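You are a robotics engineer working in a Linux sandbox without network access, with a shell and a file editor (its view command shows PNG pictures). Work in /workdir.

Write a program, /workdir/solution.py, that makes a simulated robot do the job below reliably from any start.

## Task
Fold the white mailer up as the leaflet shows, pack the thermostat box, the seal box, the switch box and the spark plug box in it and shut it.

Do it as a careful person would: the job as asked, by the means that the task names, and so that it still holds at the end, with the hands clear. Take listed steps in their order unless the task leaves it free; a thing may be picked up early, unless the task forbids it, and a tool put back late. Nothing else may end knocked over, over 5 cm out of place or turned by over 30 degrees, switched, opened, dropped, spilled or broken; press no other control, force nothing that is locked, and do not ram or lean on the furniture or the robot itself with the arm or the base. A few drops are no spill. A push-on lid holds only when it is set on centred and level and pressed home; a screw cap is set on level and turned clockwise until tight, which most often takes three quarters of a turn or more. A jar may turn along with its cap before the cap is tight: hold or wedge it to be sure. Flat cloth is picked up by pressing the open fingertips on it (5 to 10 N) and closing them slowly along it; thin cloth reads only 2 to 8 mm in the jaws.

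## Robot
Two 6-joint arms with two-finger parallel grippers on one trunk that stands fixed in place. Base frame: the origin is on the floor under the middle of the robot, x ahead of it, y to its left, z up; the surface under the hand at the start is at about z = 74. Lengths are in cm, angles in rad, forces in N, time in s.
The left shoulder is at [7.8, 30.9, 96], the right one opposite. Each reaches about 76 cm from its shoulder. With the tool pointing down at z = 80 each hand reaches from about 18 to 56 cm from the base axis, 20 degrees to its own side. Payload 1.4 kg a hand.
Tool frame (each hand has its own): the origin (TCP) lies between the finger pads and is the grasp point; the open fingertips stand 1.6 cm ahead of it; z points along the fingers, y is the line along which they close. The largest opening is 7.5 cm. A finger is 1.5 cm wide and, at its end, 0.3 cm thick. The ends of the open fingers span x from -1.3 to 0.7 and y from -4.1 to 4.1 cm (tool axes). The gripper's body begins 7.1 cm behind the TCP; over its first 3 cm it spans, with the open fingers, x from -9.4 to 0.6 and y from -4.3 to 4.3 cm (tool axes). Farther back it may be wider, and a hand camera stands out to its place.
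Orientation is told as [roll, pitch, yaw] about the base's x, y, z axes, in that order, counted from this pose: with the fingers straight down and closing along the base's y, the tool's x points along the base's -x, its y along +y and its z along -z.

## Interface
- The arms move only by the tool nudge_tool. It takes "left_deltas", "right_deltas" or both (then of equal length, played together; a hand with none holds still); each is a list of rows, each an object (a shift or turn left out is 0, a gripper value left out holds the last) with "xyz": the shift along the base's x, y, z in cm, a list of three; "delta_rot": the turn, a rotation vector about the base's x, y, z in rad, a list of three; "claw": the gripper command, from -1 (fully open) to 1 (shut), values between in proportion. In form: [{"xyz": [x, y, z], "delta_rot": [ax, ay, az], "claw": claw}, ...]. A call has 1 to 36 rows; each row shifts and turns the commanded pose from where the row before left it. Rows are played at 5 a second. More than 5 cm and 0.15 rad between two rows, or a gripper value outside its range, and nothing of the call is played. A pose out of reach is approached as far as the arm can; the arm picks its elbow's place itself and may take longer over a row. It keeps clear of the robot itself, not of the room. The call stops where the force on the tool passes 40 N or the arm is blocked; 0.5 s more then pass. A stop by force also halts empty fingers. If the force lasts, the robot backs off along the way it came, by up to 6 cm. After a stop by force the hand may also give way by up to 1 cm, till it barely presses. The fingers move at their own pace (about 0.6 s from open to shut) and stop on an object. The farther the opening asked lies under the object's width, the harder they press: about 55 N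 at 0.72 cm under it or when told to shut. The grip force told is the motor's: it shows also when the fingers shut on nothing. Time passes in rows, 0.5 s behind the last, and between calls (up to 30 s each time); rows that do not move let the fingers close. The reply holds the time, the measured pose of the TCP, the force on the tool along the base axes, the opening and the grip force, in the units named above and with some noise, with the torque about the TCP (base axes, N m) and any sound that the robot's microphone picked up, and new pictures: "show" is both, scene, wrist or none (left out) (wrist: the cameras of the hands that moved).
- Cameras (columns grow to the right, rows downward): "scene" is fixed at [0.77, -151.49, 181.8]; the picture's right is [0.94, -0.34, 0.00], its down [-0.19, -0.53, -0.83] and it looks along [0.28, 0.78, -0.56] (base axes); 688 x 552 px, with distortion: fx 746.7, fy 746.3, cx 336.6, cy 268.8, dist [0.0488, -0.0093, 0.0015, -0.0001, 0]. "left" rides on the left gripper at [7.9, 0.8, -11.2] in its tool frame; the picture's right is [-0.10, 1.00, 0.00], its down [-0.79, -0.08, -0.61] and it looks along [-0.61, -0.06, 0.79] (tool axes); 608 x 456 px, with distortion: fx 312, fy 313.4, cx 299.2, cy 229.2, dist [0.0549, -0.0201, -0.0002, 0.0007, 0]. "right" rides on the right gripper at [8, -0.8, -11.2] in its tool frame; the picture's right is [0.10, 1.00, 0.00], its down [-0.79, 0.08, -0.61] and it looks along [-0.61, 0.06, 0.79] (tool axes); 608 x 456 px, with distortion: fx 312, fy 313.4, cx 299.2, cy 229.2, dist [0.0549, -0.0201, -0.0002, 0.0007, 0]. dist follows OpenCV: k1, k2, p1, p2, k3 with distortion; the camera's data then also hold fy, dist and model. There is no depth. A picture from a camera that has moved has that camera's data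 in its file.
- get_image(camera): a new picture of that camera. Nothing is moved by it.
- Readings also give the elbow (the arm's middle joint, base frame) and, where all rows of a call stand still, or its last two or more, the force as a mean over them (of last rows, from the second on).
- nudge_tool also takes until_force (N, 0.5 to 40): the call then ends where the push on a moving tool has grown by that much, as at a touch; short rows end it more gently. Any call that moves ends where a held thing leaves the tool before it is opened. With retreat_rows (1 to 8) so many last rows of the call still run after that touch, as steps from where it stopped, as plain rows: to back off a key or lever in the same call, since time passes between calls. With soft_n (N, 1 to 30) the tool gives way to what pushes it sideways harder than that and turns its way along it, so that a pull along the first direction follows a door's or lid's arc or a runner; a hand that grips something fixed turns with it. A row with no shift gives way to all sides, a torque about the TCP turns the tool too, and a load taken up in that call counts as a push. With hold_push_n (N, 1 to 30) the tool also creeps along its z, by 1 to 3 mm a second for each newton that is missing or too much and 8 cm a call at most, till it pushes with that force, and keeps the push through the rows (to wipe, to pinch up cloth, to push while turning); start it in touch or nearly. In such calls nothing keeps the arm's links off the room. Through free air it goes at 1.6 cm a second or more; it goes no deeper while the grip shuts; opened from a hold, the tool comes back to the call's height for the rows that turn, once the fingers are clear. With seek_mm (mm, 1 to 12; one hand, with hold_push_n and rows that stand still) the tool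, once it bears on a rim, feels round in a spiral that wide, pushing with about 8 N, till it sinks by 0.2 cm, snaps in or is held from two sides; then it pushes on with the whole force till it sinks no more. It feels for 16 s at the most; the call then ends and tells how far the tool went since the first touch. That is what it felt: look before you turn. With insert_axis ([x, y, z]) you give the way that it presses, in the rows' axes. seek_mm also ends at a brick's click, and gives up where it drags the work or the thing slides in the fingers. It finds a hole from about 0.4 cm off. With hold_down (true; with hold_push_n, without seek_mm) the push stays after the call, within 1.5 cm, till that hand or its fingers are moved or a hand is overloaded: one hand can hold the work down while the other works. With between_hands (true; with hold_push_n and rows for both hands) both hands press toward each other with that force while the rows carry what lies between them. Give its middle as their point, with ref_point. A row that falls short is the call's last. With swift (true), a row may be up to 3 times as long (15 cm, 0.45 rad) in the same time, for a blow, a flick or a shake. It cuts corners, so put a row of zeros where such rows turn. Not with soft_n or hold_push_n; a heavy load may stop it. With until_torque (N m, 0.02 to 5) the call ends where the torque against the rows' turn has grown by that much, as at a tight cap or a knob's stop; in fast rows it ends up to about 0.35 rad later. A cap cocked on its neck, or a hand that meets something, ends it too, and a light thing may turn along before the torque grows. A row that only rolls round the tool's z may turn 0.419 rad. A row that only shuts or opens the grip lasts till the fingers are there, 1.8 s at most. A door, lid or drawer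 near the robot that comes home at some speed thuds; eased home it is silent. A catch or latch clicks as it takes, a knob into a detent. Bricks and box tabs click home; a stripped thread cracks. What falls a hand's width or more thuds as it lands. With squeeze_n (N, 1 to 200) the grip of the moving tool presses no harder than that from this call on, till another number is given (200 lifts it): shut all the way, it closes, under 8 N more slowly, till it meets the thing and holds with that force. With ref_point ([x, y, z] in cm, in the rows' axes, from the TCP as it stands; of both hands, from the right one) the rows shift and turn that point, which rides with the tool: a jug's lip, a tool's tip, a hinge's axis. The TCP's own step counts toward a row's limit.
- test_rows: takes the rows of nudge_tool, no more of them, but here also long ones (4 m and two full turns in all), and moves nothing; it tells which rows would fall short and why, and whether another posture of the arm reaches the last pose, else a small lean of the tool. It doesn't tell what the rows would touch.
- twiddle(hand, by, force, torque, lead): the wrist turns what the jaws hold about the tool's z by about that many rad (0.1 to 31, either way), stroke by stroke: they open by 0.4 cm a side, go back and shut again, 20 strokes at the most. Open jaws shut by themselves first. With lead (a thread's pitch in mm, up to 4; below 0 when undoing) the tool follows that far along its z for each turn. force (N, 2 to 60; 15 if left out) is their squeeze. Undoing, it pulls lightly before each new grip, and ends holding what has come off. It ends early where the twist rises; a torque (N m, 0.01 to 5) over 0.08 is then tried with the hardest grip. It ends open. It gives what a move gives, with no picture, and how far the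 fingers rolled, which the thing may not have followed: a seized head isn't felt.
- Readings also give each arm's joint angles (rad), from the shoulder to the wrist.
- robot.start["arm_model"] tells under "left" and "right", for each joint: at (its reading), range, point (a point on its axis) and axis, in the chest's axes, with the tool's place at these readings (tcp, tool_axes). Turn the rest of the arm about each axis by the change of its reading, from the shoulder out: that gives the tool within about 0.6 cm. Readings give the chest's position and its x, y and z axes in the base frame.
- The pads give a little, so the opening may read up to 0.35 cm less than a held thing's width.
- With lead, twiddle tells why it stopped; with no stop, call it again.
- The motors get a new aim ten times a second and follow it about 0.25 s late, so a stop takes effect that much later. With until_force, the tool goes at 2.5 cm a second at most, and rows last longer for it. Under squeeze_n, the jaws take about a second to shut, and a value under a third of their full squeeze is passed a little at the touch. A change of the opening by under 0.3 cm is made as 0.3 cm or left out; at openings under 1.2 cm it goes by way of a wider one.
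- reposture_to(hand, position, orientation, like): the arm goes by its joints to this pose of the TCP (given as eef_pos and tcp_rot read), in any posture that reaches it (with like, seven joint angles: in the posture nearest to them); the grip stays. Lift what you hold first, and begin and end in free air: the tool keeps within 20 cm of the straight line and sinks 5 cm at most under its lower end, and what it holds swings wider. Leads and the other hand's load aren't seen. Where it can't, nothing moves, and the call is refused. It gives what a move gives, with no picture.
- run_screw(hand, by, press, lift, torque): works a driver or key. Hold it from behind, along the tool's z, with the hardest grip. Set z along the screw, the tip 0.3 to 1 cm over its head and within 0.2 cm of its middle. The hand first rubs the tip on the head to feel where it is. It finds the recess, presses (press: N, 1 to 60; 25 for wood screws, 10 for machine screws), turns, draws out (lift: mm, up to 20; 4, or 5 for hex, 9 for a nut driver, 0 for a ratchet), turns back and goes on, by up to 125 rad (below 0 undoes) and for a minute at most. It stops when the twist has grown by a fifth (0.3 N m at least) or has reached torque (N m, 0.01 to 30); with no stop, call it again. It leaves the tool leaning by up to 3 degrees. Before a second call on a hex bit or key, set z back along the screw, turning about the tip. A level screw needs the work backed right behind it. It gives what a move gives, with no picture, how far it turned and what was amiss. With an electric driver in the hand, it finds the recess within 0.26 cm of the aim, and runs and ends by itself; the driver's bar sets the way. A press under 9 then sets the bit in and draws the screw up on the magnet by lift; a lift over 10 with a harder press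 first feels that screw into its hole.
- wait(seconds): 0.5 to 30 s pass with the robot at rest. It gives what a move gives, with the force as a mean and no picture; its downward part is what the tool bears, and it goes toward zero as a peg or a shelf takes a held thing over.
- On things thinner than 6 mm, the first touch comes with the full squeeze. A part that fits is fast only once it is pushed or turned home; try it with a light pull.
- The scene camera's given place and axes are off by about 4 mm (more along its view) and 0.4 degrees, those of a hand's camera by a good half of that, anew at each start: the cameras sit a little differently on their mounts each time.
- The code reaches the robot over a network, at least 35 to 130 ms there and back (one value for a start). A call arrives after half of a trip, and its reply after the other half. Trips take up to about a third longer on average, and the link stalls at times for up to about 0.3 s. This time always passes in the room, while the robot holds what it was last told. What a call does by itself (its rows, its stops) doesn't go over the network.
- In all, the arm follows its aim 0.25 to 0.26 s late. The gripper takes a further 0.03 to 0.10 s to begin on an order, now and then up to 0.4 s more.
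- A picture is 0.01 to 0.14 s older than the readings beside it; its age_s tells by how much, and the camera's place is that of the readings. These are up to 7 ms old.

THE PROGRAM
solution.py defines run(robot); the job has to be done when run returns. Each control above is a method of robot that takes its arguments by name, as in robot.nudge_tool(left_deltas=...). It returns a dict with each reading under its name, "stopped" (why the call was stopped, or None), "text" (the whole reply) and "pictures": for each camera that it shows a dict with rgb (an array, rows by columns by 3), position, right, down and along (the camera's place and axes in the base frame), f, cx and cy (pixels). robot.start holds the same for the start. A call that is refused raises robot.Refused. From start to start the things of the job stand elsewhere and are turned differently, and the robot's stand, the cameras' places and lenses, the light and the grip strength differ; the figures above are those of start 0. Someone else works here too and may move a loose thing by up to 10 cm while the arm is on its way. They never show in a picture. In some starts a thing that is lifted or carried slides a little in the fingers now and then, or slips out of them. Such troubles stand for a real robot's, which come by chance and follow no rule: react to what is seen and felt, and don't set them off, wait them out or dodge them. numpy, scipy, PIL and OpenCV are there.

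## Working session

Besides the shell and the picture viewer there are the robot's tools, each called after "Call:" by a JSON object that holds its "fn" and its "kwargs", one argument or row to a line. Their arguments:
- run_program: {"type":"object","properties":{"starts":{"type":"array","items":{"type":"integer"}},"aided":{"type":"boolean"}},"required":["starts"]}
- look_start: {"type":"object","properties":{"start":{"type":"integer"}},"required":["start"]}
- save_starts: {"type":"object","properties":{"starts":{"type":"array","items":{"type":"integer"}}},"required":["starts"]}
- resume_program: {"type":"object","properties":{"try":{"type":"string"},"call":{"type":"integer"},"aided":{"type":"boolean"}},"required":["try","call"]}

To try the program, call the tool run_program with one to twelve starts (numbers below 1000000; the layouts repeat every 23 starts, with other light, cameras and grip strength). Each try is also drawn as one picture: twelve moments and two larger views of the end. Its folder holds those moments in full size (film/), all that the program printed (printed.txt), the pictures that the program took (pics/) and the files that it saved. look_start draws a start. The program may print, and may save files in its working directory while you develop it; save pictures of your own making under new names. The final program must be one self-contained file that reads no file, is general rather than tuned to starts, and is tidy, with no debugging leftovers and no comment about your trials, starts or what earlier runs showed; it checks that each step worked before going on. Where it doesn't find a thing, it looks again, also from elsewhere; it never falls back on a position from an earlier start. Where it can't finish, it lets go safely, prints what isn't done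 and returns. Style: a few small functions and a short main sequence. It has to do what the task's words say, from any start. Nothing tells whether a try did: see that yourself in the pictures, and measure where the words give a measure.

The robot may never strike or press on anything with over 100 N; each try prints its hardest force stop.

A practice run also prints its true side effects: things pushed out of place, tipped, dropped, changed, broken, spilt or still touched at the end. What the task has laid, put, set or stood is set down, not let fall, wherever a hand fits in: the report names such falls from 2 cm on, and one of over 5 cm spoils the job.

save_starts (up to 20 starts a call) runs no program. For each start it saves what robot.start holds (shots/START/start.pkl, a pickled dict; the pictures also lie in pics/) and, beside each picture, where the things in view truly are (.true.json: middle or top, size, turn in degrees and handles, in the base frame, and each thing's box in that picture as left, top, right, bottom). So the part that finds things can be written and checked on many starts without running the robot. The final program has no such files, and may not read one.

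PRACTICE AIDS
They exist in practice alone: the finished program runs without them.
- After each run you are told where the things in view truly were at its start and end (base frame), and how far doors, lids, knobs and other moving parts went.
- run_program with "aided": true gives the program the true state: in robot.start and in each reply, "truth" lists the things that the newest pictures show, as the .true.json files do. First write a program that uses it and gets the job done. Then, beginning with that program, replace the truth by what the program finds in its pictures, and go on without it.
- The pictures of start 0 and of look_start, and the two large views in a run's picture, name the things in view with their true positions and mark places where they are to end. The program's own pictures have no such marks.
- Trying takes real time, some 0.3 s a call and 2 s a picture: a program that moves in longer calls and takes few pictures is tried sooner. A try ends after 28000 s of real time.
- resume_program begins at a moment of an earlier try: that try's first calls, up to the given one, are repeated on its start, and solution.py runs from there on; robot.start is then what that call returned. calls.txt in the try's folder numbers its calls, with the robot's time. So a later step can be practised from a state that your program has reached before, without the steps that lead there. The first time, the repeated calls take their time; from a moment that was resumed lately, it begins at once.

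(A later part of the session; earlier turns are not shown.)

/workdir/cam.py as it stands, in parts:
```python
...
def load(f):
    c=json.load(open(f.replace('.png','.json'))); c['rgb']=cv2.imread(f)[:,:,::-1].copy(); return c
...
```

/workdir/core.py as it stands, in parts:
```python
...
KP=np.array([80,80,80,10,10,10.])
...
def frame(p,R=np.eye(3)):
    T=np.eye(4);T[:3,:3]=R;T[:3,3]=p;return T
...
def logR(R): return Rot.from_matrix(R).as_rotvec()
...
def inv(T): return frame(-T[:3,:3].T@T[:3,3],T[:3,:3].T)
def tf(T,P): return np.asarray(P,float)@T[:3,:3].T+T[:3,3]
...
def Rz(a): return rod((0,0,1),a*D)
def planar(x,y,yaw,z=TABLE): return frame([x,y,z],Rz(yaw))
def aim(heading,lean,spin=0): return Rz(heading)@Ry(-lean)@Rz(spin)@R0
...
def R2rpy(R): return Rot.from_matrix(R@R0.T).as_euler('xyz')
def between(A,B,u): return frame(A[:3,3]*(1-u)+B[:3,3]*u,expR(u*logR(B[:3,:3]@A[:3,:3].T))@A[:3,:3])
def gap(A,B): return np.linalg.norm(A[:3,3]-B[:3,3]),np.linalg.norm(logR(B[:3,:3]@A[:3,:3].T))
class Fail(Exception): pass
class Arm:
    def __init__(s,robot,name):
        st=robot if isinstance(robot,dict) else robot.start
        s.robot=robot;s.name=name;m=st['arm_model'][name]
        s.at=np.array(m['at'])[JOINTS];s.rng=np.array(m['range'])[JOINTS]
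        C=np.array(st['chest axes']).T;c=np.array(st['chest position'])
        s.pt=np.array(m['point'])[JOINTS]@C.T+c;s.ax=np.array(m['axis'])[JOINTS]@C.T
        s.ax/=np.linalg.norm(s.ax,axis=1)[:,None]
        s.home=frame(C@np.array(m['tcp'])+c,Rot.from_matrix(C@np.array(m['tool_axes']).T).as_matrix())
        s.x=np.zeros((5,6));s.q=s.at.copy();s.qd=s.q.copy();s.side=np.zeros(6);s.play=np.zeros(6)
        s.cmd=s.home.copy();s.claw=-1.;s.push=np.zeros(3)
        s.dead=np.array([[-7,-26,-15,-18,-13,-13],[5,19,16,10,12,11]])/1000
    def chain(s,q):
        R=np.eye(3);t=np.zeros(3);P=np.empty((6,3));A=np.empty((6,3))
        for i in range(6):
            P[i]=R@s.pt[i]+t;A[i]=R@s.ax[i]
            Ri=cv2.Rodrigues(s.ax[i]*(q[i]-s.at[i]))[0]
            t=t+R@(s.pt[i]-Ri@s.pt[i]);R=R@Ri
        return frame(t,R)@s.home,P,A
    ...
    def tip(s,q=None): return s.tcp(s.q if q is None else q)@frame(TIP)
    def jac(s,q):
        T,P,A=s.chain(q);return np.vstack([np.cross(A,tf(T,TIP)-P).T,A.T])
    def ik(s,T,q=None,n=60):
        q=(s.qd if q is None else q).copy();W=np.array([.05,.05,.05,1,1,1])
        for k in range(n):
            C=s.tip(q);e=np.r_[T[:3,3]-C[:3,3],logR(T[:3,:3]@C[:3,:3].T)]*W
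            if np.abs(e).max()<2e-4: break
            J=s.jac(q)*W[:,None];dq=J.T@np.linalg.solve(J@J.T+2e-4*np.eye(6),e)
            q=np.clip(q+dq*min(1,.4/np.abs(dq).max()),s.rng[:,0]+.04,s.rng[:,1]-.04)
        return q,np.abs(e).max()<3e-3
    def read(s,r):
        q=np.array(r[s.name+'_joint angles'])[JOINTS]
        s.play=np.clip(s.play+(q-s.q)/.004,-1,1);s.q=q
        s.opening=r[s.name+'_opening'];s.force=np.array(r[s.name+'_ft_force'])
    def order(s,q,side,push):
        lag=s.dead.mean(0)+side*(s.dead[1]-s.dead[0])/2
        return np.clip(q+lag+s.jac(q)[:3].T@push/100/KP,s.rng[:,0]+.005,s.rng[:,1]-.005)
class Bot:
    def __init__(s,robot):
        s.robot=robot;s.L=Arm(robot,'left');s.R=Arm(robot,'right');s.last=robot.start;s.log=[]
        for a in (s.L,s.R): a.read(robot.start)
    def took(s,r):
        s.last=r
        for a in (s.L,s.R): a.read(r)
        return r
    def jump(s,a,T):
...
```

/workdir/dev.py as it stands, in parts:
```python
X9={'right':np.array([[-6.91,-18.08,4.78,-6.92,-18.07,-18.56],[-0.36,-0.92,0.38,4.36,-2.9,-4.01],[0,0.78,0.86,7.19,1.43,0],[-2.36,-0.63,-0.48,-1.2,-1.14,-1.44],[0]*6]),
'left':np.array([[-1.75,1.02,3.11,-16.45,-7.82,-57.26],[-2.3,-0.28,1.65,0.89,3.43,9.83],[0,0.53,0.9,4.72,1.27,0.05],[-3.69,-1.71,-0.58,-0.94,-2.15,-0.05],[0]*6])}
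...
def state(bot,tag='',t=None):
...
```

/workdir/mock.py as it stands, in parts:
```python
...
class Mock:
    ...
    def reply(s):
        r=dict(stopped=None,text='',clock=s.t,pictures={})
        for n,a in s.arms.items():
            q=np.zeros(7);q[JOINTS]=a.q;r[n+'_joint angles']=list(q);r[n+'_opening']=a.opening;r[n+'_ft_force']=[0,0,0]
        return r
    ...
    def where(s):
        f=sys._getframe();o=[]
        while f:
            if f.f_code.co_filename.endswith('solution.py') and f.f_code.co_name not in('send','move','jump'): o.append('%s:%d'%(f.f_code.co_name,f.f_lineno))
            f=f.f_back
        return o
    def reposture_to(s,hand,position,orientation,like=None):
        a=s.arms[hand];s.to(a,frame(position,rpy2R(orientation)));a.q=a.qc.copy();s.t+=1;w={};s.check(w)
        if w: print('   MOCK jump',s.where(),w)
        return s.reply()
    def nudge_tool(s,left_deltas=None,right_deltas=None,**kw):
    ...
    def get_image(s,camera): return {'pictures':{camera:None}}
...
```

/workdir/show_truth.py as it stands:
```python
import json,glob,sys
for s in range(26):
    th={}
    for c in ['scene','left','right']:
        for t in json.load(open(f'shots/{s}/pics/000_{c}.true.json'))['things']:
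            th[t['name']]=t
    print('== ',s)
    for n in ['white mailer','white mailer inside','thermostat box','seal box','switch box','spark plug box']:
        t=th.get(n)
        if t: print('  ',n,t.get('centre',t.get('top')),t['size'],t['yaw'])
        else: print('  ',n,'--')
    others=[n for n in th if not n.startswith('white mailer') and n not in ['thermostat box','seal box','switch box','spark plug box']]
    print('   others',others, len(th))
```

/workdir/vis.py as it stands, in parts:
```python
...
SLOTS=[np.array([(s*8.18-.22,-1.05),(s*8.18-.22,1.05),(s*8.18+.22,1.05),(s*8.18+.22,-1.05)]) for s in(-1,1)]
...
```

```bash
cd /workdir && cat vis.py; cat cam.py; python3 - <<'EOF'
import numpy as np,cv2
from vis import OUT,SLOTS
im=np.full((900,1000,3),255,np.uint8)
f=lambda P:(np.c_[500+np.array(P)[:,0]*22,620-np.array(P)[:,1]*22]).astype(np.int32)
cv2.polylines(im,[f(OUT)],True,(0,0,0),1,cv2.LINE_AA)
for s in SLOTS: cv2.polylines(im,[f(s)],True,(0,0,0),1)
cv2.imwrite('pics/outline.png',im)
EOF
ls pics
```

```text
from lib1 import *
def half_outline():
    notch=[(1.1*np.sin(a),-10.85+1.1*np.cos(a)) for a in np.linspace(0,np.pi/2,5)]
    wing=[(7.85,11.22),(8.9,11.42),(10,12.03),(11.1,13.1),(12,14.3),(12.7,15.42)]
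    corner=[(5.03+2.3*np.cos(a),23.8+2.3*np.sin(a)) for a in np.linspace(0,np.pi/2,5)]
    return notch+[(8.6,-10.85),(8.6,-10.72),(10.85,-10.55),(13.3,-9.13),(13.3,-5.85),(12.9,-5.41),(8.6,-5.4),(8.6,-5.1),(9.4,-5.24),(14.8,-5.24),(14.8,-4.8),(20.95,-4.55),
      (20.95,-.9),(21.2,-.8),(21.2,.8),(20.95,.9),(20.95,4.55),(14.8,4.8),(14.8,5.24),(9.4,5.24),(8.6,5.1),(8.6,5.4),(12.9,5.41),(13.3,5.85),(13.3,9.13),(10.85,10.55),(8.6,10.72),(8.6,10.85),(7.85,11.0)]+wing+[(12.7,18.5),(7.85,20.15),(7.85,20.9),(7.35,20.9)]+corner+[(0,26.1)]
H=np.array(half_outline()); OUT=np.vstack([H,H[-2:0:-1]*[-1,1]])
SLOTS=[np.array([(s*8.18-.22,-1.05),(s*8.18-.22,1.05),(s*8.18+.22,1.05),(s*8.18+.22,-1.05)]) for s in(-1,1)]
def sample(polys,step=0.4):
    P=[];N=[];I=[]
    k=0
    for poly in polys:
        for a,b in zip(poly,np.roll(poly,-1,0)):
            L=np.linalg.norm(b-a);k+=1
            if L<0.35: continue
            n=max(1,int(L/step));t=(b-a)/L
            for u in (np.arange(n)+.5)/n: P.append(a+u*(b-a));N.append((t[1],-t[0]));I.append(k-1)
    return np.array(P),np.array(N),np.array(I)
EP,EN,EI=sample([OUT]+SLOTS)
TH=0.3
EP3=np.c_[EP,np.full(len(EP),TH)];EN3=np.c_[EN,np.zeros(len(EN))]
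def camT(c):
    T=np.eye(4);T[:3,:3]=Rot.from_matrix(np.array([c['right'],c['down'],c['along']]).T).as_matrix();T[:3,3]=c['position'];return T
def pix(c,Pc):
    z=np.maximum(Pc[...,2],1e-3);x=Pc[...,0]/z;y=Pc[...,1]/z
    k1,k2,p1,p2,k3=c['dist'];r2=np.minimum(x*x+y*y,2.5);g=1+k1*r2+k2*r2**2+k3*r2**3
    return np.stack([c['cx']+c['f']*(x*g+2*p1*x*y+p2*(r2+2*x*x)),c['cy']+c['fy']*(y*g+p1*(r2+2*y*y)+2*p2*x*y)],-1)
def tf(T,P): return P@T[:3,:3].T+T[:3,3]
def se3(v):
    T=np.eye(4);T[:3,:3]=Rot.from_rotvec(v[3:]).as_matrix();T[:3,3]=v[:3];return T
def planar(x,y,yaw,z=74): return se3(np.array([x,y,z,0,0,yaw]))
def samp(im,uv):
    s=uv.shape[:-1];uv=uv.reshape(1,-1,2).astype(np.float32) if uv.ndim==2 else uv.astype(np.float32)
    return cv2.remap(im,uv[...,0],uv[...,1],cv2.INTER_LINEAR,borderMode=cv2.BORDER_REPLICATE).reshape(s)
def edge_match(c,im,dark,M,P,N,rad):
    uv=pix(c,tf(M,P));t=pix(c,tf(M,P+.05*np.cross([0,0,1],N)))-uv;o=pix(c,tf(M,P+.05*N))-uv
    n=np.c_[t[:,1],-t[:,0]];n/=np.linalg.norm(n,axis=1)[:,None]+1e-9;n*=np.sign((n*o).sum(1))[:,None]
    h,w=im.shape
    ok=(tf(M,P)[:,2]>2)&(uv[:,0]>4)&(uv[:,0]<w-5)&(uv[:,1]>4)&(uv[:,1]<h-5)
    s=np.arange(-rad-1,rad+1.01,.5)
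    L=uv[:,None]+s[None,:,None]*n[:,None]
    v=samp(im,L);g=(v[:,:-4]-v[:,4:])/(v[:,:-4]+20);s=s[2:-2]
    bad=samp(dark,L)[:,2:-2]>0
    ok&=samp(dark,uv)==0
    g2=np.where(bad,0,np.minimum(g,.25))*(1-.5*np.abs(s)/rad)
    k=g2.argmax(1);i=np.arange(len(k))
    gg=v[:,:-4]-v[:,4:]
    for _ in range(4):
        k=np.clip(k,1,len(s)-2);k=k+np.argmax(np.c_[gg[i,k-1],gg[i,k],gg[i,k+1]],1)-1
    k=np.clip(k,1,len(s)-2)
    a,b,d=gg[i,k-1],gg[i,k],gg[i,k+1]
    off=s[k]+.5*np.clip(.5*(a-d)/np.minimum(a-2*b+d,-1e-6),-1,1)
    return uv+off[:,None]*n,n,ok&(g[i,k]>.07)&~bad[i,k],ok
def fit(c,M,dark,rads=(40,30,20,12,8,5,3,3),P=EP3,N=EN3):
    im=cv2.GaussianBlur(c['rgb'][...,2].astype(np.float32),(0,0),.8)
    for rad in rads:
        tg,n,ok,vis=edge_match(c,im,dark,M,P,N,rad)
        if ok.sum()<20: return M,0,None
        for it in range(4):
            f=lambda M:((pix(c,tf(M,P[ok]))-tg[ok])*n[ok]).sum(1)
            r=f(M);J=np.stack([(f(se3(np.eye(6)[j]*1e-4)@M)-r)/1e-4 for j in range(6)],1)
            w=1/(1+(r/(rad*.25))**2)
            Hs=J.T@(J*w[:,None])
            pr=np.diag([1,1,1,100,100,100])*rad
            M=se3(-np.linalg.solve(Hs+pr,J.T@(w*r)))@M
    good=np.abs(r)<1
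    return M,good.sum()/vis.sum(),dict(tg=tg[ok],n=n[ok],idx=np.where(ok)[0],r=r,H=Hs,ngood=good.sum())
def draw(c,M,polys=None):
    im=c['rgb'][...,::-1].copy()
    Pc=tf(M,EP3)
    for p in pix(c,Pc[Pc[:,2]>2]):
        if np.abs(p).max()<2000: cv2.circle(im,tuple(int(round(a)) for a in p),1,(0,0,255),-1)
    return im
import numpy as np,cv2,json
def load(f):
    c=json.load(open(f.replace('.png','.json'))); c['rgb']=cv2.imread(f)[:,:,::-1].copy(); return c
def proj(c,P):
    d=np.asarray(P,float)-np.array(c['position'])
    z=d@np.array(c['along']);x=d@np.array(c['right'])/z;y=d@np.array(c['down'])/z
    k1,k2,p1,p2,k3=c['dist'];r2=x*x+y*y;r2c=np.minimum(r2,2.0);g=1+k1*r2c+k2*r2c**2+k3*r2c**3
    return np.stack([c['cx']+c['f']*(x*g+2*p1*x*y+p2*(r2+2*x*x)),c['cy']+c['fy']*(y*g+p1*(r2+2*y*y)+2*p2*x*y)],-1)
def ortho(c,centre,yaw,xs,ys,z,res=0.04):
    X,Y=np.meshgrid(np.arange(xs[0],xs[1],res),np.arange(ys[1],ys[0],-res))
    co,si=np.cos(yaw),np.sin(yaw)
    P=np.stack([centre[0]+co*X-si*Y,centre[1]+si*X+co*Y,np.full_like(X,z)],-1)
    uv=proj(c,P).astype(np.float32)
    return cv2.remap(c['rgb'],uv[...,0],uv[...,1],cv2.INTER_CUBIC)
a.png
b.png
m0.png
m1.png
m2.png
m3.png
outline.png
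```

View /workdir/pics/outline.png

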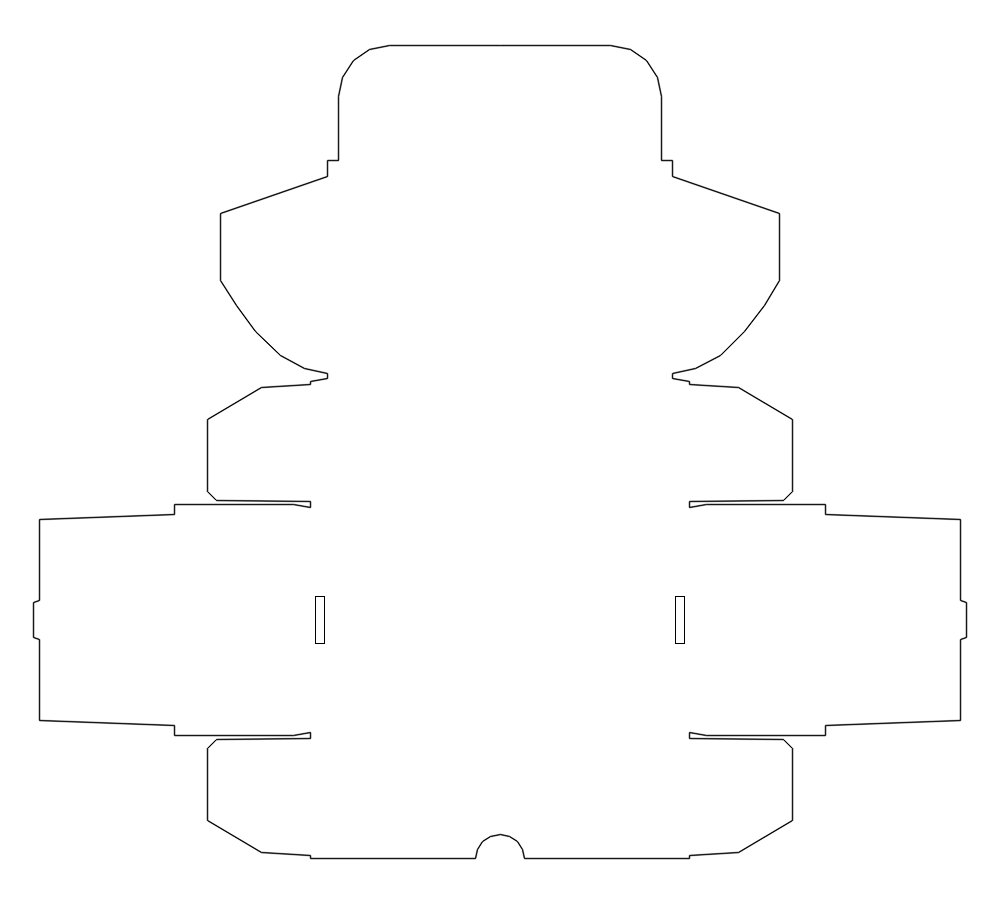

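```bash
cd /workdir && cp core.py core_old.py && python3 - <<'EOF'
s=open('core.py').read()
s=s[:s.index('class Bot:')]
s=s.replace("s.push=np.zeros(3)\n","s.wrench=np.zeros(6)\n")
s=s.replace("""    def order(s,q,side,push):
        lag=s.dead.mean(0)+side*(s.dead[1]-s.dead[0])/2
        return np.clip(q+lag+s.jac(q)[:3].T@push/100/KP,s.rng[:,0]+.005,s.rng[:,1]-.005)
""","""    def order(s,q,side,wrench):
        lag=s.dead.mean(0)+side*(s.dead[1]-s.dead[0])/2
        return np.clip(q+lag+s.jac(q).T@wrench/100/KP,s.rng[:,0]+.005,s.rng[:,1]-.005)
""")
s+='''def claw_of(w): return float(np.clip(1-w/3.75,-1,1))
class Step:
    """pose of the tip, force (at a point given in tip axes), jaw opening, least rows"""
    def __init__(s,T,F=(0,0,0),at=(0,0,0),w=None,rows=1,M=(0,0,0)):
        F=np.array(F,float);s.T=T;s.wrench=np.r_[F,np.cross(T[:3,:3]@np.array(at,float),F)+M];s.w=w;s.rows=rows
class Bot:
    def __init__(s,robot):
        s.robot=robot;s.L=Arm(robot,'left');s.R=Arm(robot,'right');s.last=robot.start
        for a in (s.L,s.R): a.read(robot.start)
    def took(s,r):
        s.last=r
        for a in (s.L,s.R): a.read(r)
        return r
    def jump(s,a,T):
        q,ok=a.ik(T)
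        if not ok: raise Fail('jump out of reach %s %s'%(T[:3,3],q))
        C=a.chain(q)[0]
        s.took(s.robot.reposture_to(hand=a.name,position=list(C[:3,3]),orientation=list(R2rpy(C[:3,:3]))))
        a.cmd=C;a.qd=q;a.wrench=np.zeros(6)
    def plan(s,a,steps,speed):
        """joint target, wrench and claw, one set per row"""
        T=a.tip(a.qd);q=a.qd;rows=[np.r_[q,a.wrench,a.claw]]
        for st in steps:
            st=st if isinstance(st,Step) else Step(st)
            d,t=gap(T,st.T);n=max(st.rows,int(np.ceil(max(d,t*22)/(speed*.2)-1e-6)))
            a0=rows[-1][6:];a1=np.r_[st.wrench,a0[-1] if st.w is None else claw_of(st.w)]
            for k in range(1,n+1):
                q,ok=a.ik(between(T,st.T,k/n),q)
                if not ok: raise Fail('%s out of reach %s %s'%(a.name,st.T[:3,3],q))
                rows.append(np.r_[q,a0+(a1-a0)*k/n])
            T=st.T
        return np.array(rows)
    def both(s,moves,speed=3.,rest=1,**kw):
        plans={a:s.plan(a,steps,speed) for a,steps in moves.items()}
        n=max(len(P) for P in plans.values())-1;orders={}
        for a,P in plans.items():
            u=np.linspace(0,len(P)-1,n+1);P=np.stack([np.interp(u,np.arange(len(P)),c) for c in P.T],1);Q=P[:,:6];O=[]
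            for k in range(1,n+1):
                a.side=np.clip(a.side+np.clip((Q[min(k+1,n)]-Q[k-1])/.0015,-1,1),-1,1)
                O.append((a.order(Q[k],a.side,P[k,6:12]),P[k,12]))
            orders[a]=O+[O[-1]]*rest
            a.moved=Q[-1]-Q[max(0,n-4)];a.qd=Q[-1];a.wrench=P[-1,6:12];a.qc,a.claw=O[-1]
        return s.send(orders,**kw)
    def move(s,a,*steps,free=False,**kw):
        r=s.both({a:steps},**kw)
        if free: s.learn(a)
        return r
    def send(s,orders,**kw):
        rows={a:[] for a in orders}
        for k in range(len(next(iter(orders.values())))):
            G={a:a.chain(O[k][0])[0] for a,O in orders.items()}
            m=int(max(max(gap(a.cmd,G[a])[0]/4.8,gap(a.cmd,G[a])[1]/.145) for a in G))+1
            for a in G:
                rows[a]+=[{'xyz':list((G[a][:3,3]-a.cmd[:3,3])/m),'delta_rot':list(logR(G[a][:3,:3]@a.cmd[:3,:3].T)/m),'claw':float(orders[a][k][1])}]*m
                a.cmd=G[a]
        for i in range(0,len(next(iter(rows.values()))),36):
            r=s.took(s.robot.nudge_tool(**{a.name+'_deltas':v[i:i+36] for a,v in rows.items()},**kw))
            extra=[t for t in r['text'].split('\\n') if t and not t.startswith(('left_','right_','chest','clock','left joints','right joints'))]
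            if extra: print('  >>',r['stopped'],extra)
            if r['stopped'] or 'out of reach' in r['text']: raise Fail('short')
        return r
    def learn(s,a):
        e=a.qc-a.q
        for j in range(6):
            if abs(a.moved[j])>.004 and abs(a.side[j])==1:
                k=int(a.side[j]>0);a.dead[k,j]+=.6*(np.clip(e[j],a.dead[k,j]-.01,a.dead[k,j]+.01)-a.dead[k,j])
    def settle(s,a,tol=.0025,n=4):
        goal=a.qd.copy()
        for i in range(n):
            e=goal-a.q;big=np.abs(e)>tol*np.array([.6,.6,1,2,2,4])
            if not big.any(): break
            side=np.where(big,np.sign(e),0);qc=a.order(np.where(big,goal,a.q),side,a.wrench)
            s.send({a:[(qc,a.claw)]*3});a.qc=qc;a.side=side
            for j in np.where(big)[0]: a.dead[int(side[j]>0),j]+=.7*np.clip(goal[j]-a.q[j],-.01,.01)
        return i
    def grip(s,a,w,**kw):
        a.claw=claw_of(w);s.took(s.robot.nudge_tool(**{a.name+'_deltas':[{'claw':a.claw}]*2},**kw))
    def wait(s,t): s.took(s.robot.wait(seconds=t))
    def look(s,cam):
        r=s.robot.get_image(camera=cam);s.truth=r.get('truth');return r['pictures'][cam]
'''
open('core.py','w').write(s)
EOF
cat > e10.py <<'EOF'
def peel(bot,a,B,hinge,heading,length,spin,N=12,P=22,top=45):
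    """hinge: local xy on crease; heading: local direction from edge to crease"""
    C=B@frame([*hinge,0],Rz(heading));sg=np.sign(spin)
    inside=7.5-.6-length
    def S(rho,w,z=0,F=(0,0,0),**k):
        at=np.array([0,-sg*w/2,0])
        return Step(C@frame([inside,0,.3+z],aim(0,2.3-rho,spin))@frame(-at),C[:3,:3]@np.array(F,float),at,**k)
    def tell(t):
        T=inv(C)@a.tip();state(bot,'%s A %s B %s op %.2f g %.0f F %s'%(t,tf(T,[0,-sg*a.opening/2,0]),tf(T,[0,sg*a.opening/2,0]),a.opening,bot.last[a.name+'_grip_force'],C[:3,:3].T@a.force))
    bot.jump(a,S(0,7.5,7).T)
    bot.move(a,S(0,7.5,1.5,w=7.5),free=True);bot.settle(a)
    bot.move(a,S(0,7.5,0),speed=2)
    M=C[:3,:3]@np.array([0,-20,0])
    bot.move(a,S(0,7.5,0,(0,0,-P),rows=3,M=M));tell('down')
    st=S(0,6.9,0,(0,0,-P),w=0,M=M);a.claw=1.
    bot.move(a,st,rest=5,squeeze_n=N);tell('shut')
    r0=0
    for th in (8,16,24,34,top):
        steps=[]
        for t in np.linspace(r0,th,5)[1:]*D:
            v=np.array([inside+length*np.cos(t),length*np.sin(t)])
            steps.append(S(np.arctan2(v[1],v[0])/D,np.linalg.norm(v),0,(0,0,-P),M=C[:3,:3]@np.array([0,30,0])))
        r0=th;bot.move(a,*steps,speed=4,rest=0);tell(th)
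    bot.wait(3);tell('held')
    bot.grip(a,7.5,squeeze_n=200);tell('open')
    bot.move(a,S(20,7.5,5),speed=6);tell('up')
def run(robot):
    bot=Bot(robot);L,R=bot.L,bot.R
    for a in (L,R): a.x=X9[a.name]
    B=planar(39.4,-4.5,-91)
    try:
        bot.jump(R,frame([32,-40,92],aim(0,0)))
        bot.look('scene')
        peel(bot,L,B,(-4,-5.15),90,5.7,-90)
        bot.look('scene');state(bot,'end',bot.truth)
        peel(bot,L,B,(-14.64,2.6),0,6.3,90,N=10,top=45)
        bot.look('scene');state(bot,'end',bot.truth)
    except (Fail,robot.Refused) as e: print('FAIL',e)
EOF
sed -i "s/r\[n+'_ft_force'\]=\[0,0,0\]/r[n+'_ft_force']=[0,0,0];r[n+'_grip_force']=0/; s/not in('send','move','jump')/not in('send','move','jump','both')/" mock.py
./mk e10.py && python3 mock.py 9 | grep -E "MOCK|FAIL|time" | sort | uniq | head -20
```

```text
Traceback (most recent call last):
  File "/workdir/mock.py", line 54, in <module>
    r=Mock(int(sys.argv[1]) if len(sys.argv)>1 else 9);m.run(r);print('time',r.t,'calls',r.n)
                                                       ~~~~~^^^
  File "/workdir/solution.py", line 214, in run
    peel(bot,L,B,(-4,-5.15),90,5.7,-90)
    ~~~~^^^^^^^^^^^^^^^^^^^^^^^^^^^^^^^
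  File "/workdir/solution.py", line 191, in peel
    bot.move(a,S(0,7.5,1.5,w=7.5),free=True);bot.settle(a)
               ~^^^^^^^^^^^^^^^^^
TypeError: peel.<locals>.S() got multiple values for argument 'w'
```

```bash
cd /workdir && sed -i 's/S(0,7.5,1.5,w=7.5)/S(0,7.5,1.5)/; s/st=S(0,6.9,0,(0,0,-P),w=0,M=M)/st=S(0,6.9,0,(0,0,-P),M=M)/' e10.py && ./mk e10.py && python3 mock.py 9 | grep -E "MOCK|FAIL|time" | sort | uniq | head -20
```

```text
FAIL left out of reach [32.57 -0.38 75.89] [ 0.79  1.26  0.73  1.5   1.25 -0.8 ]
time 16.000000000000004 calls 8
```

```bash
cd /workdir && python3 - <<'EOF'
from core import *
st=pickle.load(open('shots/9/start.pkl','rb'))
a=Arm(st,'left');print(a.rng)
# max lean by heading at table height
for p in [(28,10),(30,0),(36,0),(42,0),(36,10),(42,10),(36,20),(42,20),(36,-8),(48,0)]:
    out=[]
    for h in range(0,360,45):
        best=[]
        for l in range(0,91,5):
            ok=False
            for world_spin in (0,45,-45,90,-90):
                R=aim(h,l,world_spin-h-45)
                q,o=a.ik(frame([*p,76],R),a.at,100)
                if o: ok=True;break
            if ok: best.append(l)
        out.append('%d:%s'%(h,'%d-%d'%(best[0],best[-1]) if best else '-'))
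    print(p,' '.join(out))
EOF
python3 show_truth.py | head -30
```

```text
[[-2.58  3.02]
 [-1.54  2.06]
 [ 0.03  3.05]
 [-1.54  1.54]
 [ 0.03  3.11]
 [-2.06  2.06]]
(28, 10) 0:0-80 45:0-75 90:0-50 135:0-40 180:0-45 225:0-75 270:0-85 315:0-55
(30, 0) 0:0-85 45:0-60 90:0-30 135:0-25 180:0-35 225:0-70 270:0-80 315:0-65
(36, 0) 0:0-85 45:0-60 90:0-25 135:0-20 180:0-25 225:0-60 270:0-85 315:0-65
(42, 0) 0:0-85 45:0-60 90:0-15 135:0-10 180:0-15 225:0-45 270:0-85 315:0-70
(36, 10) 0:0-75 45:0-80 90:0-45 135:0-30 180:0-35 225:0-55 270:0-85 315:0-60
(42, 10) 0:0-75 45:0-80 90:0-35 135:0-20 180:0-25 225:0-45 270:0-85 315:0-70
(36, 20) 0:0-60 45:0-85 90:0-60 135:0-40 180:0-35 225:0-50 270:0-80 315:0-65
(42, 20) 0:0-65 45:0-85 90:0-55 135:0-30 180:0-25 225:0-40 270:0-80 315:0-70
(36, -8) 0:0-90 45:0-45 90:0-10 135:0-10 180:0-15 225:0-65 270:0-85 315:0-75
(48, 0) 0:0-85 45:0-65 90:0-5 135:0-5 180:0-5 225:0-25 270:0-90 315:0-75
==  0
   white mailer [48.7, -4.3, 74.1] [17.6, 10.3, 0.3] 39.0
   white mailer inside [48.4, -4.0, 74.3] [13.2, 7.6] 39.0
   thermostat box [61.3, 17.5, 75.3] [5.6, 5.2, 2.6] 8.0
   seal box [56.7, 28.8, 74.9] [6.0, 4.0, 1.8] -98.0
   switch box [51.9, -43.5, 75.3] [5.8, 3.2, 2.6] -19.0
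   spark plug box [41.0, -53.7, 75.1] [8.5, 2.3, 2.3] -59.0
   others [] 16
==  1
   white mailer [49.1, -5.1, 74.1] [17.6, 10.3, 0.3] -63.0
   white mailer inside [49.5, -4.9, 74.3] [13.2, 7.6] -63.0
   thermostat box [38.8, 33.1, 75.3] [5.6, 5.2, 2.6] -150.0
   seal box [66.0, 22.7, 74.9] [6.0, 4.0, 1.8] 33.0
   switch box [49.0, -29.2, 75.3] [5.8, 3.2, 2.6] 60.0
   spark plug box [37.1, -30.9, 75.1] [8.5, 2.3, 2.3] 148.0
   others ['nail brush'] 16
==  2
   white mailer [45.1, 6.9, 74.1] [17.6, 10.3, 0.3] 176.0
   white mailer inside [45.1, 6.5, 74.3] [13.2, 7.6] 176.0
   thermostat box [56.4, 34.7, 75.3] [5.6, 5.2, 2.6] -3.0
   seal box [35.0, 37.4, 74.9] [6.0, 4.0, 1.8] 155.0
   switch box [50.3, -29.3, 75.3] [5.8, 3.2, 2.6] -33.0
   spark plug box [59.8, -43.9, 75.1] [8.5, 2.3, 2.3] 169.0
   others [] 16
==  3
   white mailer [49.9, 5.4, 74.1] [17.6, 10.3, 0.3] 110.0
   white mailer inside [49.5, 5.3, 74.3] [13.2, 7.6] 110.0
   thermostat box [52.1, 24.6, 75.3] [5.6, 5.2, 2.6] -96.0
   seal box [62.4, 26.3, 74.9] [6.0, 4.0, 1.8] -100.0
   switch box [37.8, -17.3, 75.3] [5.8, 3.2, 2.6] 65.0Exception ignored on flushing sys.stdout:
BrokenPipeError: [Errno 32] Broken pipe
```

```bash
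cd /workdir && sed -i 's/peel(bot,L,B,(-4,-5.15),90,5.7,-90)/peel(bot,L,B,(-6,-5.15),90,5.7,-90,top=40)/' e10.py && ./mk e10.py && python3 mock.py 9 | grep -E "MOCK|FAIL|time" | sort | uniq | head -20
```

```text
FAIL left out of reach [32.66  1.62 75.96] [ 0.75  1.24  0.8   1.5   1.24 -0.85]
time 16.000000000000004 calls 8
```

```bash
cd /workdir && sed -i 's/top=40)/top=33)/; s/for th in (8,16,24,34,top)/for th in (8,16,24,top)/' e10.py && ./mk e10.py && python3 mock.py 9 | grep -E "MOCK|FAIL|time" | sort | uniq | head -20
```

```text
FAIL left out of reach [42.29 12.11 76.42] [0.62 1.32 0.65 1.5  2.09 0.75]
time 33.800000000000004 calls 17
```

```bash
cd /workdir && sed -i 's/N=10,top=45/N=10,top=36/' e10.py && ./mk e10.py && python3 mock.py 9 | grep -E "MOCK|FAIL|time" | sort | uniq | head -20
```

```text
time 41.800000000000004 calls 20
```

Call:
{"fn": "run_program", "kwargs": {
  "starts": [9,32],
  "aided": true
}}

```text
start 9: the program ran to its end; ended at 53 s after 34 calls; force stops 0; side effects: none; picture: runs/022_start9/film.png
truly, at the start (base frame, cm): white mailer middle [39.4, -4.5, 74.1], turned -91.0 degrees; thermostat box middle [35.1, 28.5, 75.3], turned 165.0 degrees; white mailer inside top [39.8, -4.5, 74.3], turned -91.0 degrees; seal box middle [52.8, 32.2, 74.9], turned -61.0 degrees; switch box middle [40.7, -30.8, 75.3], turned 60.0 degrees; spark plug box middle [45.7, -41.7, 75.1], turned 151.0 degrees; white mailer right front ear middle [31.3, -15.0, 74.1], turned to -0.0 degrees (shut 90.0, open 0.0); white mailer front wall middle [31.4, -4.3, 74.1], turned to 0.0 degrees (shut 90.0, open 0.0); white mailer right outer wall middle [39.2, -16.2, 74.1], turned to -0.0 degrees (shut 90.0, open 0.0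); white mailer right wall top middle [39.1, -19.4, 74.1], turned to -0.0 degrees (shut 90.0, open 0.0); white mailer right inner wall middle [39.0, -22.6, 74.1], turned to -0.0 degrees (shut 90.0, open 0.0); white mailer right back ear middle [47.1, -15.4, 74.1], turned to 0.0 degrees (shut 90.0, open 0.0); white mailer back wall middle [47.5, -4.7, 74.1], turned to -0.0 degrees (shut 90.0, open 0.0); white mailer left front ear middle [31.8, 6.5, 74.1], turned to -0.0 degrees (shut 90.0, open 0.0); white mailer left outer wall middle [39.7, 7.3, 74.1], turned to -0.0 degrees (shut 90.0, open 0.0); white mailer left wall top middle [39.8, 10.5, 74.1], turned to -0.0 degrees (shut 90.0, open 0.0)
truly, at the end (base frame, cm): white mailer middle [39.1, -3.9, 74.2], turned -91.0 degrees; thermostat box middle [35.1, 28.5, 75.3], turned 165.0 degrees; white mailer inside top [39.5, -3.9, 74.3], turned -91.0 degrees; seal box middle [52.8, 32.2, 74.9], turned -61.0 degrees; switch box middle [40.7, -30.8, 75.3], turned 60.0 degrees; spark plug box middle [45.7, -41.7, 75.1], turned 151.0 degrees; white mailer left wall top middle [39.4, 11.0, 74.2], turned to 0.7 degrees (shut 90.0, open 0.0); white mailer left inner wall middle [39.5, 14.2, 74.2], turned to -0.1 degrees (shut 90.0, open 0.0); white mailer left outer wall middle [39.4, 7.8, 74.2], turned to -0.0 degrees (shut 90.0, open 0.0); white mailer left back ear middle [47.2, 6.7, 74.2], turned to 0.2 degrees (shut 90.0, open 0.0); white mailer left front ear middle [31.4, 6.9, 74.5], turned to 0.0 degrees (shut 90.0, open 0.0); white mailer left lid wing middle [55.3, 5.6, 74.2], turned to 0.1 degrees (shut 90.0, open 0.0); white mailer back wall middle [47.2, -4.1, 74.2], turned to -0.0 degrees (shut 90.0, open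 0.0); white mailer front wall middle [31.1, -3.8, 74.5], turned to 6.5 degrees (shut 90.0, open 0.0); white mailer lid middle [55.1, -4.2, 74.2], turned to 0.0 degrees (shut 90.0, open 0.0); white mailer right inner wall middle [38.8, -22.1, 74.2], turned to -0.0 degrees (shut 90.0, open 0.0)
truly, parts that move: white mailer right front ear turns from 90 (shut) to 0 (open) degrees: -0 at the start, -0 to -0 on the way, 0 at the end; white mailer front wall turns from 90 (shut) to 0 (open) degrees: 0 at the start, 0 to 23.9 on the way, 6.5 at the end; white mailer right outer wall turns from 90 (shut) to 0 (open) degrees: -0 at the start, -0 to 0.1 on the way, 0.1 at the end; white mailer right wall top turns from 90 (shut) to 0 (open) degrees: -0 at the start, -0 to -0 on the way, 0 at the end; white mailer right inner wall turns from 90 (shut) to 0 (open) degrees: -0 at the start, -0 to -0 on the way, -0 at the end; white mailer right back ear turns from 90 (shut) to 0 (open) degrees: 0 at the start, 0 to 0 on the way, 0 at the end; white mailer back wall turns from 90 (shut) to 0 (open) degrees: -0 at the start, -0 to -0 on the way, -0 at the end; white mailer left front ear turns from 90 (shut) to 0 (open) degrees: -0 at the start, -0 to -0 on the way, 0 at the end
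down A [ 0.82  0.   -0.09] B [-6.63  0.01 -0.26] op 7.45 g 0 F [ 1.18  1.12 24.5 ] t=13 [39.4, -4.5, 74.1] yaw -91.0 tilt 0 
shut A [ 0.63 -0.07 -0.1 ] B [-6.12 -0.04 -0.25] op 6.75 g 13 F [-2.93  1.85 23.1 ] t=15 [39.3, -4.5, 74.1] yaw -91.0 tilt 0 
8 A [ 0.66 -0.02 -0.1 ] B [-6.04  0.02  0.51] op 6.73 g 12 F [-2.39 -0.34 21.1 ] t=16 [39.3, -4.5, 74.1] yaw -91.0 tilt 0 F=8
16 A [ 0.71 -0.   -0.1 ] B [-5.83  0.05  1.27] op 6.68 g 10 F [-3.73  1.64 21.6 ] t=18 [39.3, -4.5, 74.1] yaw -91.0 tilt 0 F=16
24 A [ 0.63 -0.06 -0.04] B [-5.49 -0.02  2.04] op 6.46 g 8 F [-2.72  1.35 23.  ] t=19 [39.3, -4.5, 74.1] yaw -91.0 tilt 0 F=24
33 A [ 0.42 -0.16 -0.08] B [-3.28 -0.09  1.66] op 4.09 g 0 F [ 0.36  2.21 19.3 ] t=21 [39.4, -4.5, 74.1] yaw -91.0 tilt 0 F=6
held A [-0.36 -0.45 -0.  ] B [-0.36 -0.45 -0.  ] op 0.00 g 21 F [ 1.8   0.03 16.6 ] t=25 [39.0, -4.5, 74.2] yaw -91.0 tilt 0 F=6
open A [ 0.17  0.01 -0.18] B [-6.21 -0.02  3.5 ] op 7.36 g 0 F [ 0.83 -1.99 21.7 ] t=26 [39.0, -4.5, 74.2] yaw -91.0 tilt 0 F=6
up A [ 1.62 -0.3   5.55] B [-5.55 -0.24  7.71] op 7.49 g 0 F [ 2.34 -2.26 -0.2 ] t=28 [39.0, -4.5, 74.2] yaw -91.0 tilt 0 F=6
end            t=28 [39.0, -4.5, 74.2] yaw -91.0 tilt 0 F=6
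down A [ 0.31 -0.02 -0.36] B [-7.16 -0.04 -0.58] op 7.47 g 0 F [-0.11  0.8  23.4 ] t=37 [39.0, -4.5, 74.2] yaw -91.0 tilt 0 F=6
shut A [ 0.15 -0.06 -0.44] B [-6.46 -0.1  -0.63] op 6.61 g 13 F [-1.3  -0.02 21.9 ] t=39 [39.0, -4.4, 74.2] yaw -91.0 tilt 0 F=6
8 A [ 0.17  0.01 -0.35] B [-6.39 -0.02  0.29] op 6.59 g 12 F [-1.26 -2.52 20.  ] t=41 [39.0, -4.4, 74.2] yaw -91.0 tilt 0 F=6 Li=5 Lt=4
16 A [ 0.19 -0.01 -0.36] B [-6.18 -0.04  1.09] op 6.53 g 9 F [-0.86 -2.22 20.9 ] t=42 [39.0, -4.4, 74.2] yaw -91.0 tilt 0 F=6 Li=9 Lt=8
24 A [ 0.29  0.06 -0.29] B [-5.82  0.03  1.94] op 6.50 g 7 F [-1.78 -1.43 20.2 ] t=43 [39.0, -4.4, 74.2] yaw -91.0 tilt 0 F=6 Li=13 Lt=13
36 A [-0.16  0.26 -0.25] B [-3.36  0.2   1.63] op 3.71 g 0 F [-0.35 -3.11 18.4 ] t=46 [39.1, -4.4, 74.2] yaw -91.0 tilt 0 F=6
held A [-0.94  0.39 -0.21] B [-0.94  0.39 -0.21] op 0.00 g 0 F [ 0.46 -3.59 16.1 ] t=49 [39.2, -3.9, 74.2] yaw -91.0 tilt 0 F=6
open A [-0.34  0.08 -0.41] B [-6.35  0.14  3.87] op 7.38 g 0 F [-0.61  0.29 20.2 ] t=51 [39.2, -3.9, 74.2] yaw -91.0 tilt 0 F=6
up A [0.56 0.37 5.47] B [-6.6   0.33  7.74] op 7.51 g 0 F [3.54 3.66 0.5 ] t=53 [39.1, -3.9, 74.2] yaw -91.0 tilt 0 F=6
end            t=53 [39.1, -3.9, 74.2] yaw -91.0 tilt 0 F=6

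start 32: the program ran to its end; ended at 50 s after 32 calls; force stops 0; side effects: none; picture: runs/022_start32/film.png
truly, at the start (base frame, cm): white mailer middle [39.4, -4.5, 74.1], turned -91.0 degrees; thermostat box middle [35.1, 28.5, 75.3], turned 165.0 degrees; white mailer inside top [39.8, -4.5, 74.3], turned -91.0 degrees; seal box middle [52.8, 32.2, 74.9], turned -61.0 degrees; switch box middle [40.7, -30.8, 75.3], turned 60.0 degrees; spark plug box middle [45.7, -41.7, 75.1], turned 151.0 degrees; white mailer left front ear middle [31.8, 6.5, 74.1], turned to -0.0 degrees (shut 90.0, open 0.0); white mailer left inner wall middle [39.9, 13.7, 74.1], turned to -0.0 degrees (shut 90.0, open 0.0); white mailer left wall top middle [39.8, 10.5, 74.1], turned to -0.0 degrees (shut 90.0, open 0.0); white mailer right front ear middle [31.3, -15.0, 74.1], turned to -0.0 degrees (shut 90.0, open 0.0); white mailer left outer wall middle [39.7, 7.3, 74.1], turned to -0.0 degrees (shut 90.0, open 0.0); white mailer right outer wall middle [39.2, -16.2, 74.1], turned to -0.0 degrees (shut 90.0, open 0.0); white mailer right wall top middle [39.1, -19.4, 74.1], turned to -0.0 degrees (shut 90.0, open 0.0); white mailer front wall middle [31.4, -4.3, 74.1], turned to 0.0 degrees (shut 90.0, open 0.0); white mailer right inner wall middle [39.0, -22.6, 74.1], turned to -0.0 degrees (shut 90.0, open 0.0); white mailer left back ear middle [47.6, 6.1, 74.1], turned to 0.0 degrees (shut 90.0, open 0.0)
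truly, at the end (base frame, cm): white mailer middle [39.1, -4.7, 74.2], turned -91.0 degrees; thermostat box middle [35.1, 28.5, 75.3], turned 165.0 degrees; white mailer inside top [39.5, -4.7, 74.3], turned -91.0 degrees; seal box middle [52.8, 32.2, 74.9], turned -61.0 degrees; switch box middle [40.7, -30.8, 75.3], turned 60.0 degrees; spark plug box middle [45.7, -41.7, 75.1], turned 151.0 degrees; white mailer left inner wall middle [39.4, 13.4, 74.9], turned to 14.4 degrees (shut 90.0, open 0.0); white mailer left wall top middle [39.4, 10.3, 74.2], turned to 0.6 degrees (shut 90.0, open 0.0); white mailer left outer wall middle [39.3, 7.1, 74.2], turned to -0.0 degrees (shut 90.0, open 0.0); white mailer left back ear middle [47.2, 6.0, 74.2], turned to 0.0 degrees (shut 90.0, open 0.0); white mailer left front ear middle [31.4, 6.2, 74.6], turned to 0.0 degrees (shut 90.0, open 0.0); white mailer left lid wing middle [55.3, 4.9, 74.2], turned to 0.0 degrees (shut 90.0, open 0.0); white mailer back wall middle [47.2, -4.8, 74.2], turned to -0.0 degrees (shut 90.0, open 0.0); white mailer front wall middle [31.2, -4.5, 74.6], turned to 9.8 degrees (shut 90.0, open 0.0); white mailer lid middle [55.1, -4.9, 74.2], turned to 0.0 degrees (shut 90.0, open 0.0); white mailer right inner wall middle [38.9, -22.8, 74.1], turned to 0.0 degrees (shut 90.0, open 0.0)
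truly, parts that move: white mailer left front ear turns from 90 (shut) to 0 (open) degrees: -0 at the start, -0 to -0 on the way, 0 at the end; white mailer left inner wall turns from 90 (shut) to 0 (open) degrees: -0 at the start, -0 to 35.1 on the way, 14.4 at the end; white mailer left wall top turns from 90 (shut) to 0 (open) degrees: -0 at the start, -0 to 12.6 on the way, 0.6 at the end; white mailer right front ear turns from 90 (shut) to 0 (open) degrees: -0 at the start, -0 to -0 on the way, 0 at the end; white mailer left outer wall turns from 90 (shut) to 0 (open) degrees: -0 at the start, -0.1 to -0 on the way, -0 at the end; white mailer right outer wall turns from 90 (shut) to 0 (open) degrees: -0 at the start, -0 to -0 on the way, 0 at the end; white mailer right wall top turns from 90 (shut) to 0 (open) degrees: -0 at the start, -0 to -0 on the way, 0 at the end; white mailer front wall turns from 90 (shut) to 0 (open) degrees: 0 at the start, 0 to 23.9 on the way, 9.8 at the end
down A [ 0.82 -0.11 -0.12] B [-6.65 -0.09 -0.29] op 7.48 g 0 F [-1.08 -1.12 24.8 ] t=12 [39.4, -4.5, 74.1] yaw -91.0 tilt 0 
shut A [ 0.72 -0.1  -0.2 ] B [-6.11 -0.08 -0.35] op 6.84 g 9 F [-2.81  0.65 23.5 ] t=13 [39.4, -4.5, 74.1] yaw -91.0 tilt 0 
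8 A [ 0.72 -0.17 -0.1 ] B [-6.05 -0.14  0.5 ] op 6.80 g 7 F [-3.11  0.55 22.9 ] t=15 [39.4, -4.5, 74.1] yaw -91.0 tilt 0 F=8
16 A [ 0.83 -0.12 -0.14] B [-5.79 -0.08  1.23] op 6.76 g 12 F [-2.11  0.76 21.9 ] t=17 [39.4, -4.5, 74.1] yaw -91.0 tilt 0 F=16
24 A [ 0.84 -0.21 -0.14] B [-5.5  -0.15  1.95] op 6.68 g 9 F [-3.42  0.84 23.2 ] t=18 [39.4, -4.5, 74.1] yaw -91.0 tilt 0 F=24
33 A [ 0.39 -0.22 -0.1 ] B [-4.23 -0.16  2.18] op 5.16 g 0 F [-0.72  1.39 20.  ] t=20 [39.4, -4.5, 74.1] yaw -91.0 tilt 0 F=10
held A [-0.43 -0.55 -0.04] B [-0.45 -0.55 -0.03] op 0.02 g 0 F [ 1.07  1.62 17.6 ] t=24 [39.1, -4.5, 74.2] yaw -91.0 tilt 0 F=10
open A [ 0.16 -0.05 -0.28] B [-6.23 -0.11  3.41] op 7.38 g 0 F [-0.8  -0.01 23.2 ] t=25 [39.1, -4.5, 74.2] yaw -91.0 tilt 0 F=10
up A [ 1.73 -0.57  5.31] B [-5.46 -0.52  7.46] op 7.50 g 0 F [ 2.45 -2.56 -0.4 ] t=27 [39.1, -4.5, 74.2] yaw -91.0 tilt 0 F=10
end            t=27 [39.1, -4.5, 74.2] yaw -91.0 tilt 0 F=10
down A [ 0.33 -0.06 -0.32] B [-7.14 -0.08 -0.54] op 7.48 g 0 F [ 0.4  -0.09 22.6 ] t=35 [39.1, -4.5, 74.2] yaw -91.0 tilt 0 F=10
shut A [ 0.12 -0.05 -0.41] B [-6.52 -0.09 -0.61] op 6.64 g 11 F [-1.89 -0.73 22.5 ] t=37 [39.2, -4.4, 74.2] yaw -91.0 tilt 0 F=10
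8 A [ 0.19 -0.02 -0.35] B [-6.38 -0.06  0.29] op 6.60 g 9 F [-0.89 -0.82 21.6 ] t=38 [39.2, -4.4, 74.2] yaw -91.0 tilt 0 F=10 Li=5 Lt=4
16 A [ 0.29 -0.03 -0.3 ] B [-6.11 -0.07  1.13] op 6.56 g 7 F [-1.38 -1.12 21.6 ] t=40 [39.2, -4.4, 74.2] yaw -91.0 tilt 0 F=10 Li=9 Lt=9
24 A [ 0.11 -0.06 -0.32] B [-5.77 -0.06  1.89] op 6.28 g 7 F [-1.56 -2.43 20.9 ] t=42 [39.2, -4.4, 74.2] yaw -91.0 tilt 0 F=10 Li=13 Lt=13
36 A [-0.19 -0.03 -0.25] B [-5.03 -0.03  2.72] op 5.68 g 11 F [-2.97 -1.75 19.8 ] t=44 [39.2, -4.4, 74.2] yaw -91.0 tilt 0 F=10 Li=34 Lt=3
held A [-0.14 -0.02 -0.29] B [-4.97 -0.01  2.69] op 5.68 g 10 F [-2.25 -2.94 20.5 ] t=47 [39.2, -4.4, 74.2] yaw -91.0 tilt 0 F=10 Li=35 Lt=2
open A [-0.11 -0.1  -0.33] B [-6.23 -0.04  3.75] op 7.36 g 0 F [-2.16 -2.34 21.6 ] t=48 [39.2, -4.4, 74.2] yaw -91.0 tilt 0 F=10 Li=14
up A [0.91 0.34 5.49] B [-6.22  0.32  7.75] op 7.48 g 0 F [ 3.53  3.76 -1.  ] t=50 [39.1, -4.7, 74.2] yaw -91.0 tilt 0 F=10 Li=14
end            t=50 [39.1, -4.7, 74.2] yaw -91.0 tilt 0 F=10 Li=14
```

```bash
cd /workdir; for r in $(ls -d runs/* | tail -2); do ls -l --time-style=full-iso $r | awk '{print $7,$9}' | tr '\n' ' '; echo; done
```

```text
  00:00:00.000000000 calls.txt 18:28:08.484592864 film 00:00:00.000000000 film.png 18:28:02.534746521 pics 18:28:02.564592614 printed.txt 18:26:55.427622103 solution.py 
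  00:00:00.000000000 calls.txt 18:28:09.744592917 film 00:00:00.000000000 film.png 18:28:03.920105042 pics 18:28:03.940592672 printed.txt 18:26:55.559386937 solution.py 
```

Call:
{"fn": "save_starts", "kwargs": {
  "starts": [32,55,78,101,124,147,170]
}}

```text
shots/32: start.pkl, pics/000_scene.true.json, pics/000_right.true.json, pics/000_left.true.json
shots/55: start.pkl, pics/000_scene.true.json, pics/000_right.true.json, pics/000_left.true.json
shots/78: start.pkl, pics/000_scene.true.json, pics/000_right.true.json, pics/000_left.true.json
shots/101: start.pkl, pics/000_scene.true.json, pics/000_right.true.json, pics/000_left.true.json
shots/124: start.pkl, pics/000_scene.true.json, pics/000_right.true.json, pics/000_left.true.json
shots/147: start.pkl, pics/000_scene.true.json, pics/000_right.true.json, pics/000_left.true.json
shots/170: start.pkl, pics/000_scene.true.json, pics/000_right.true.json, pics/000_left.true.json
```

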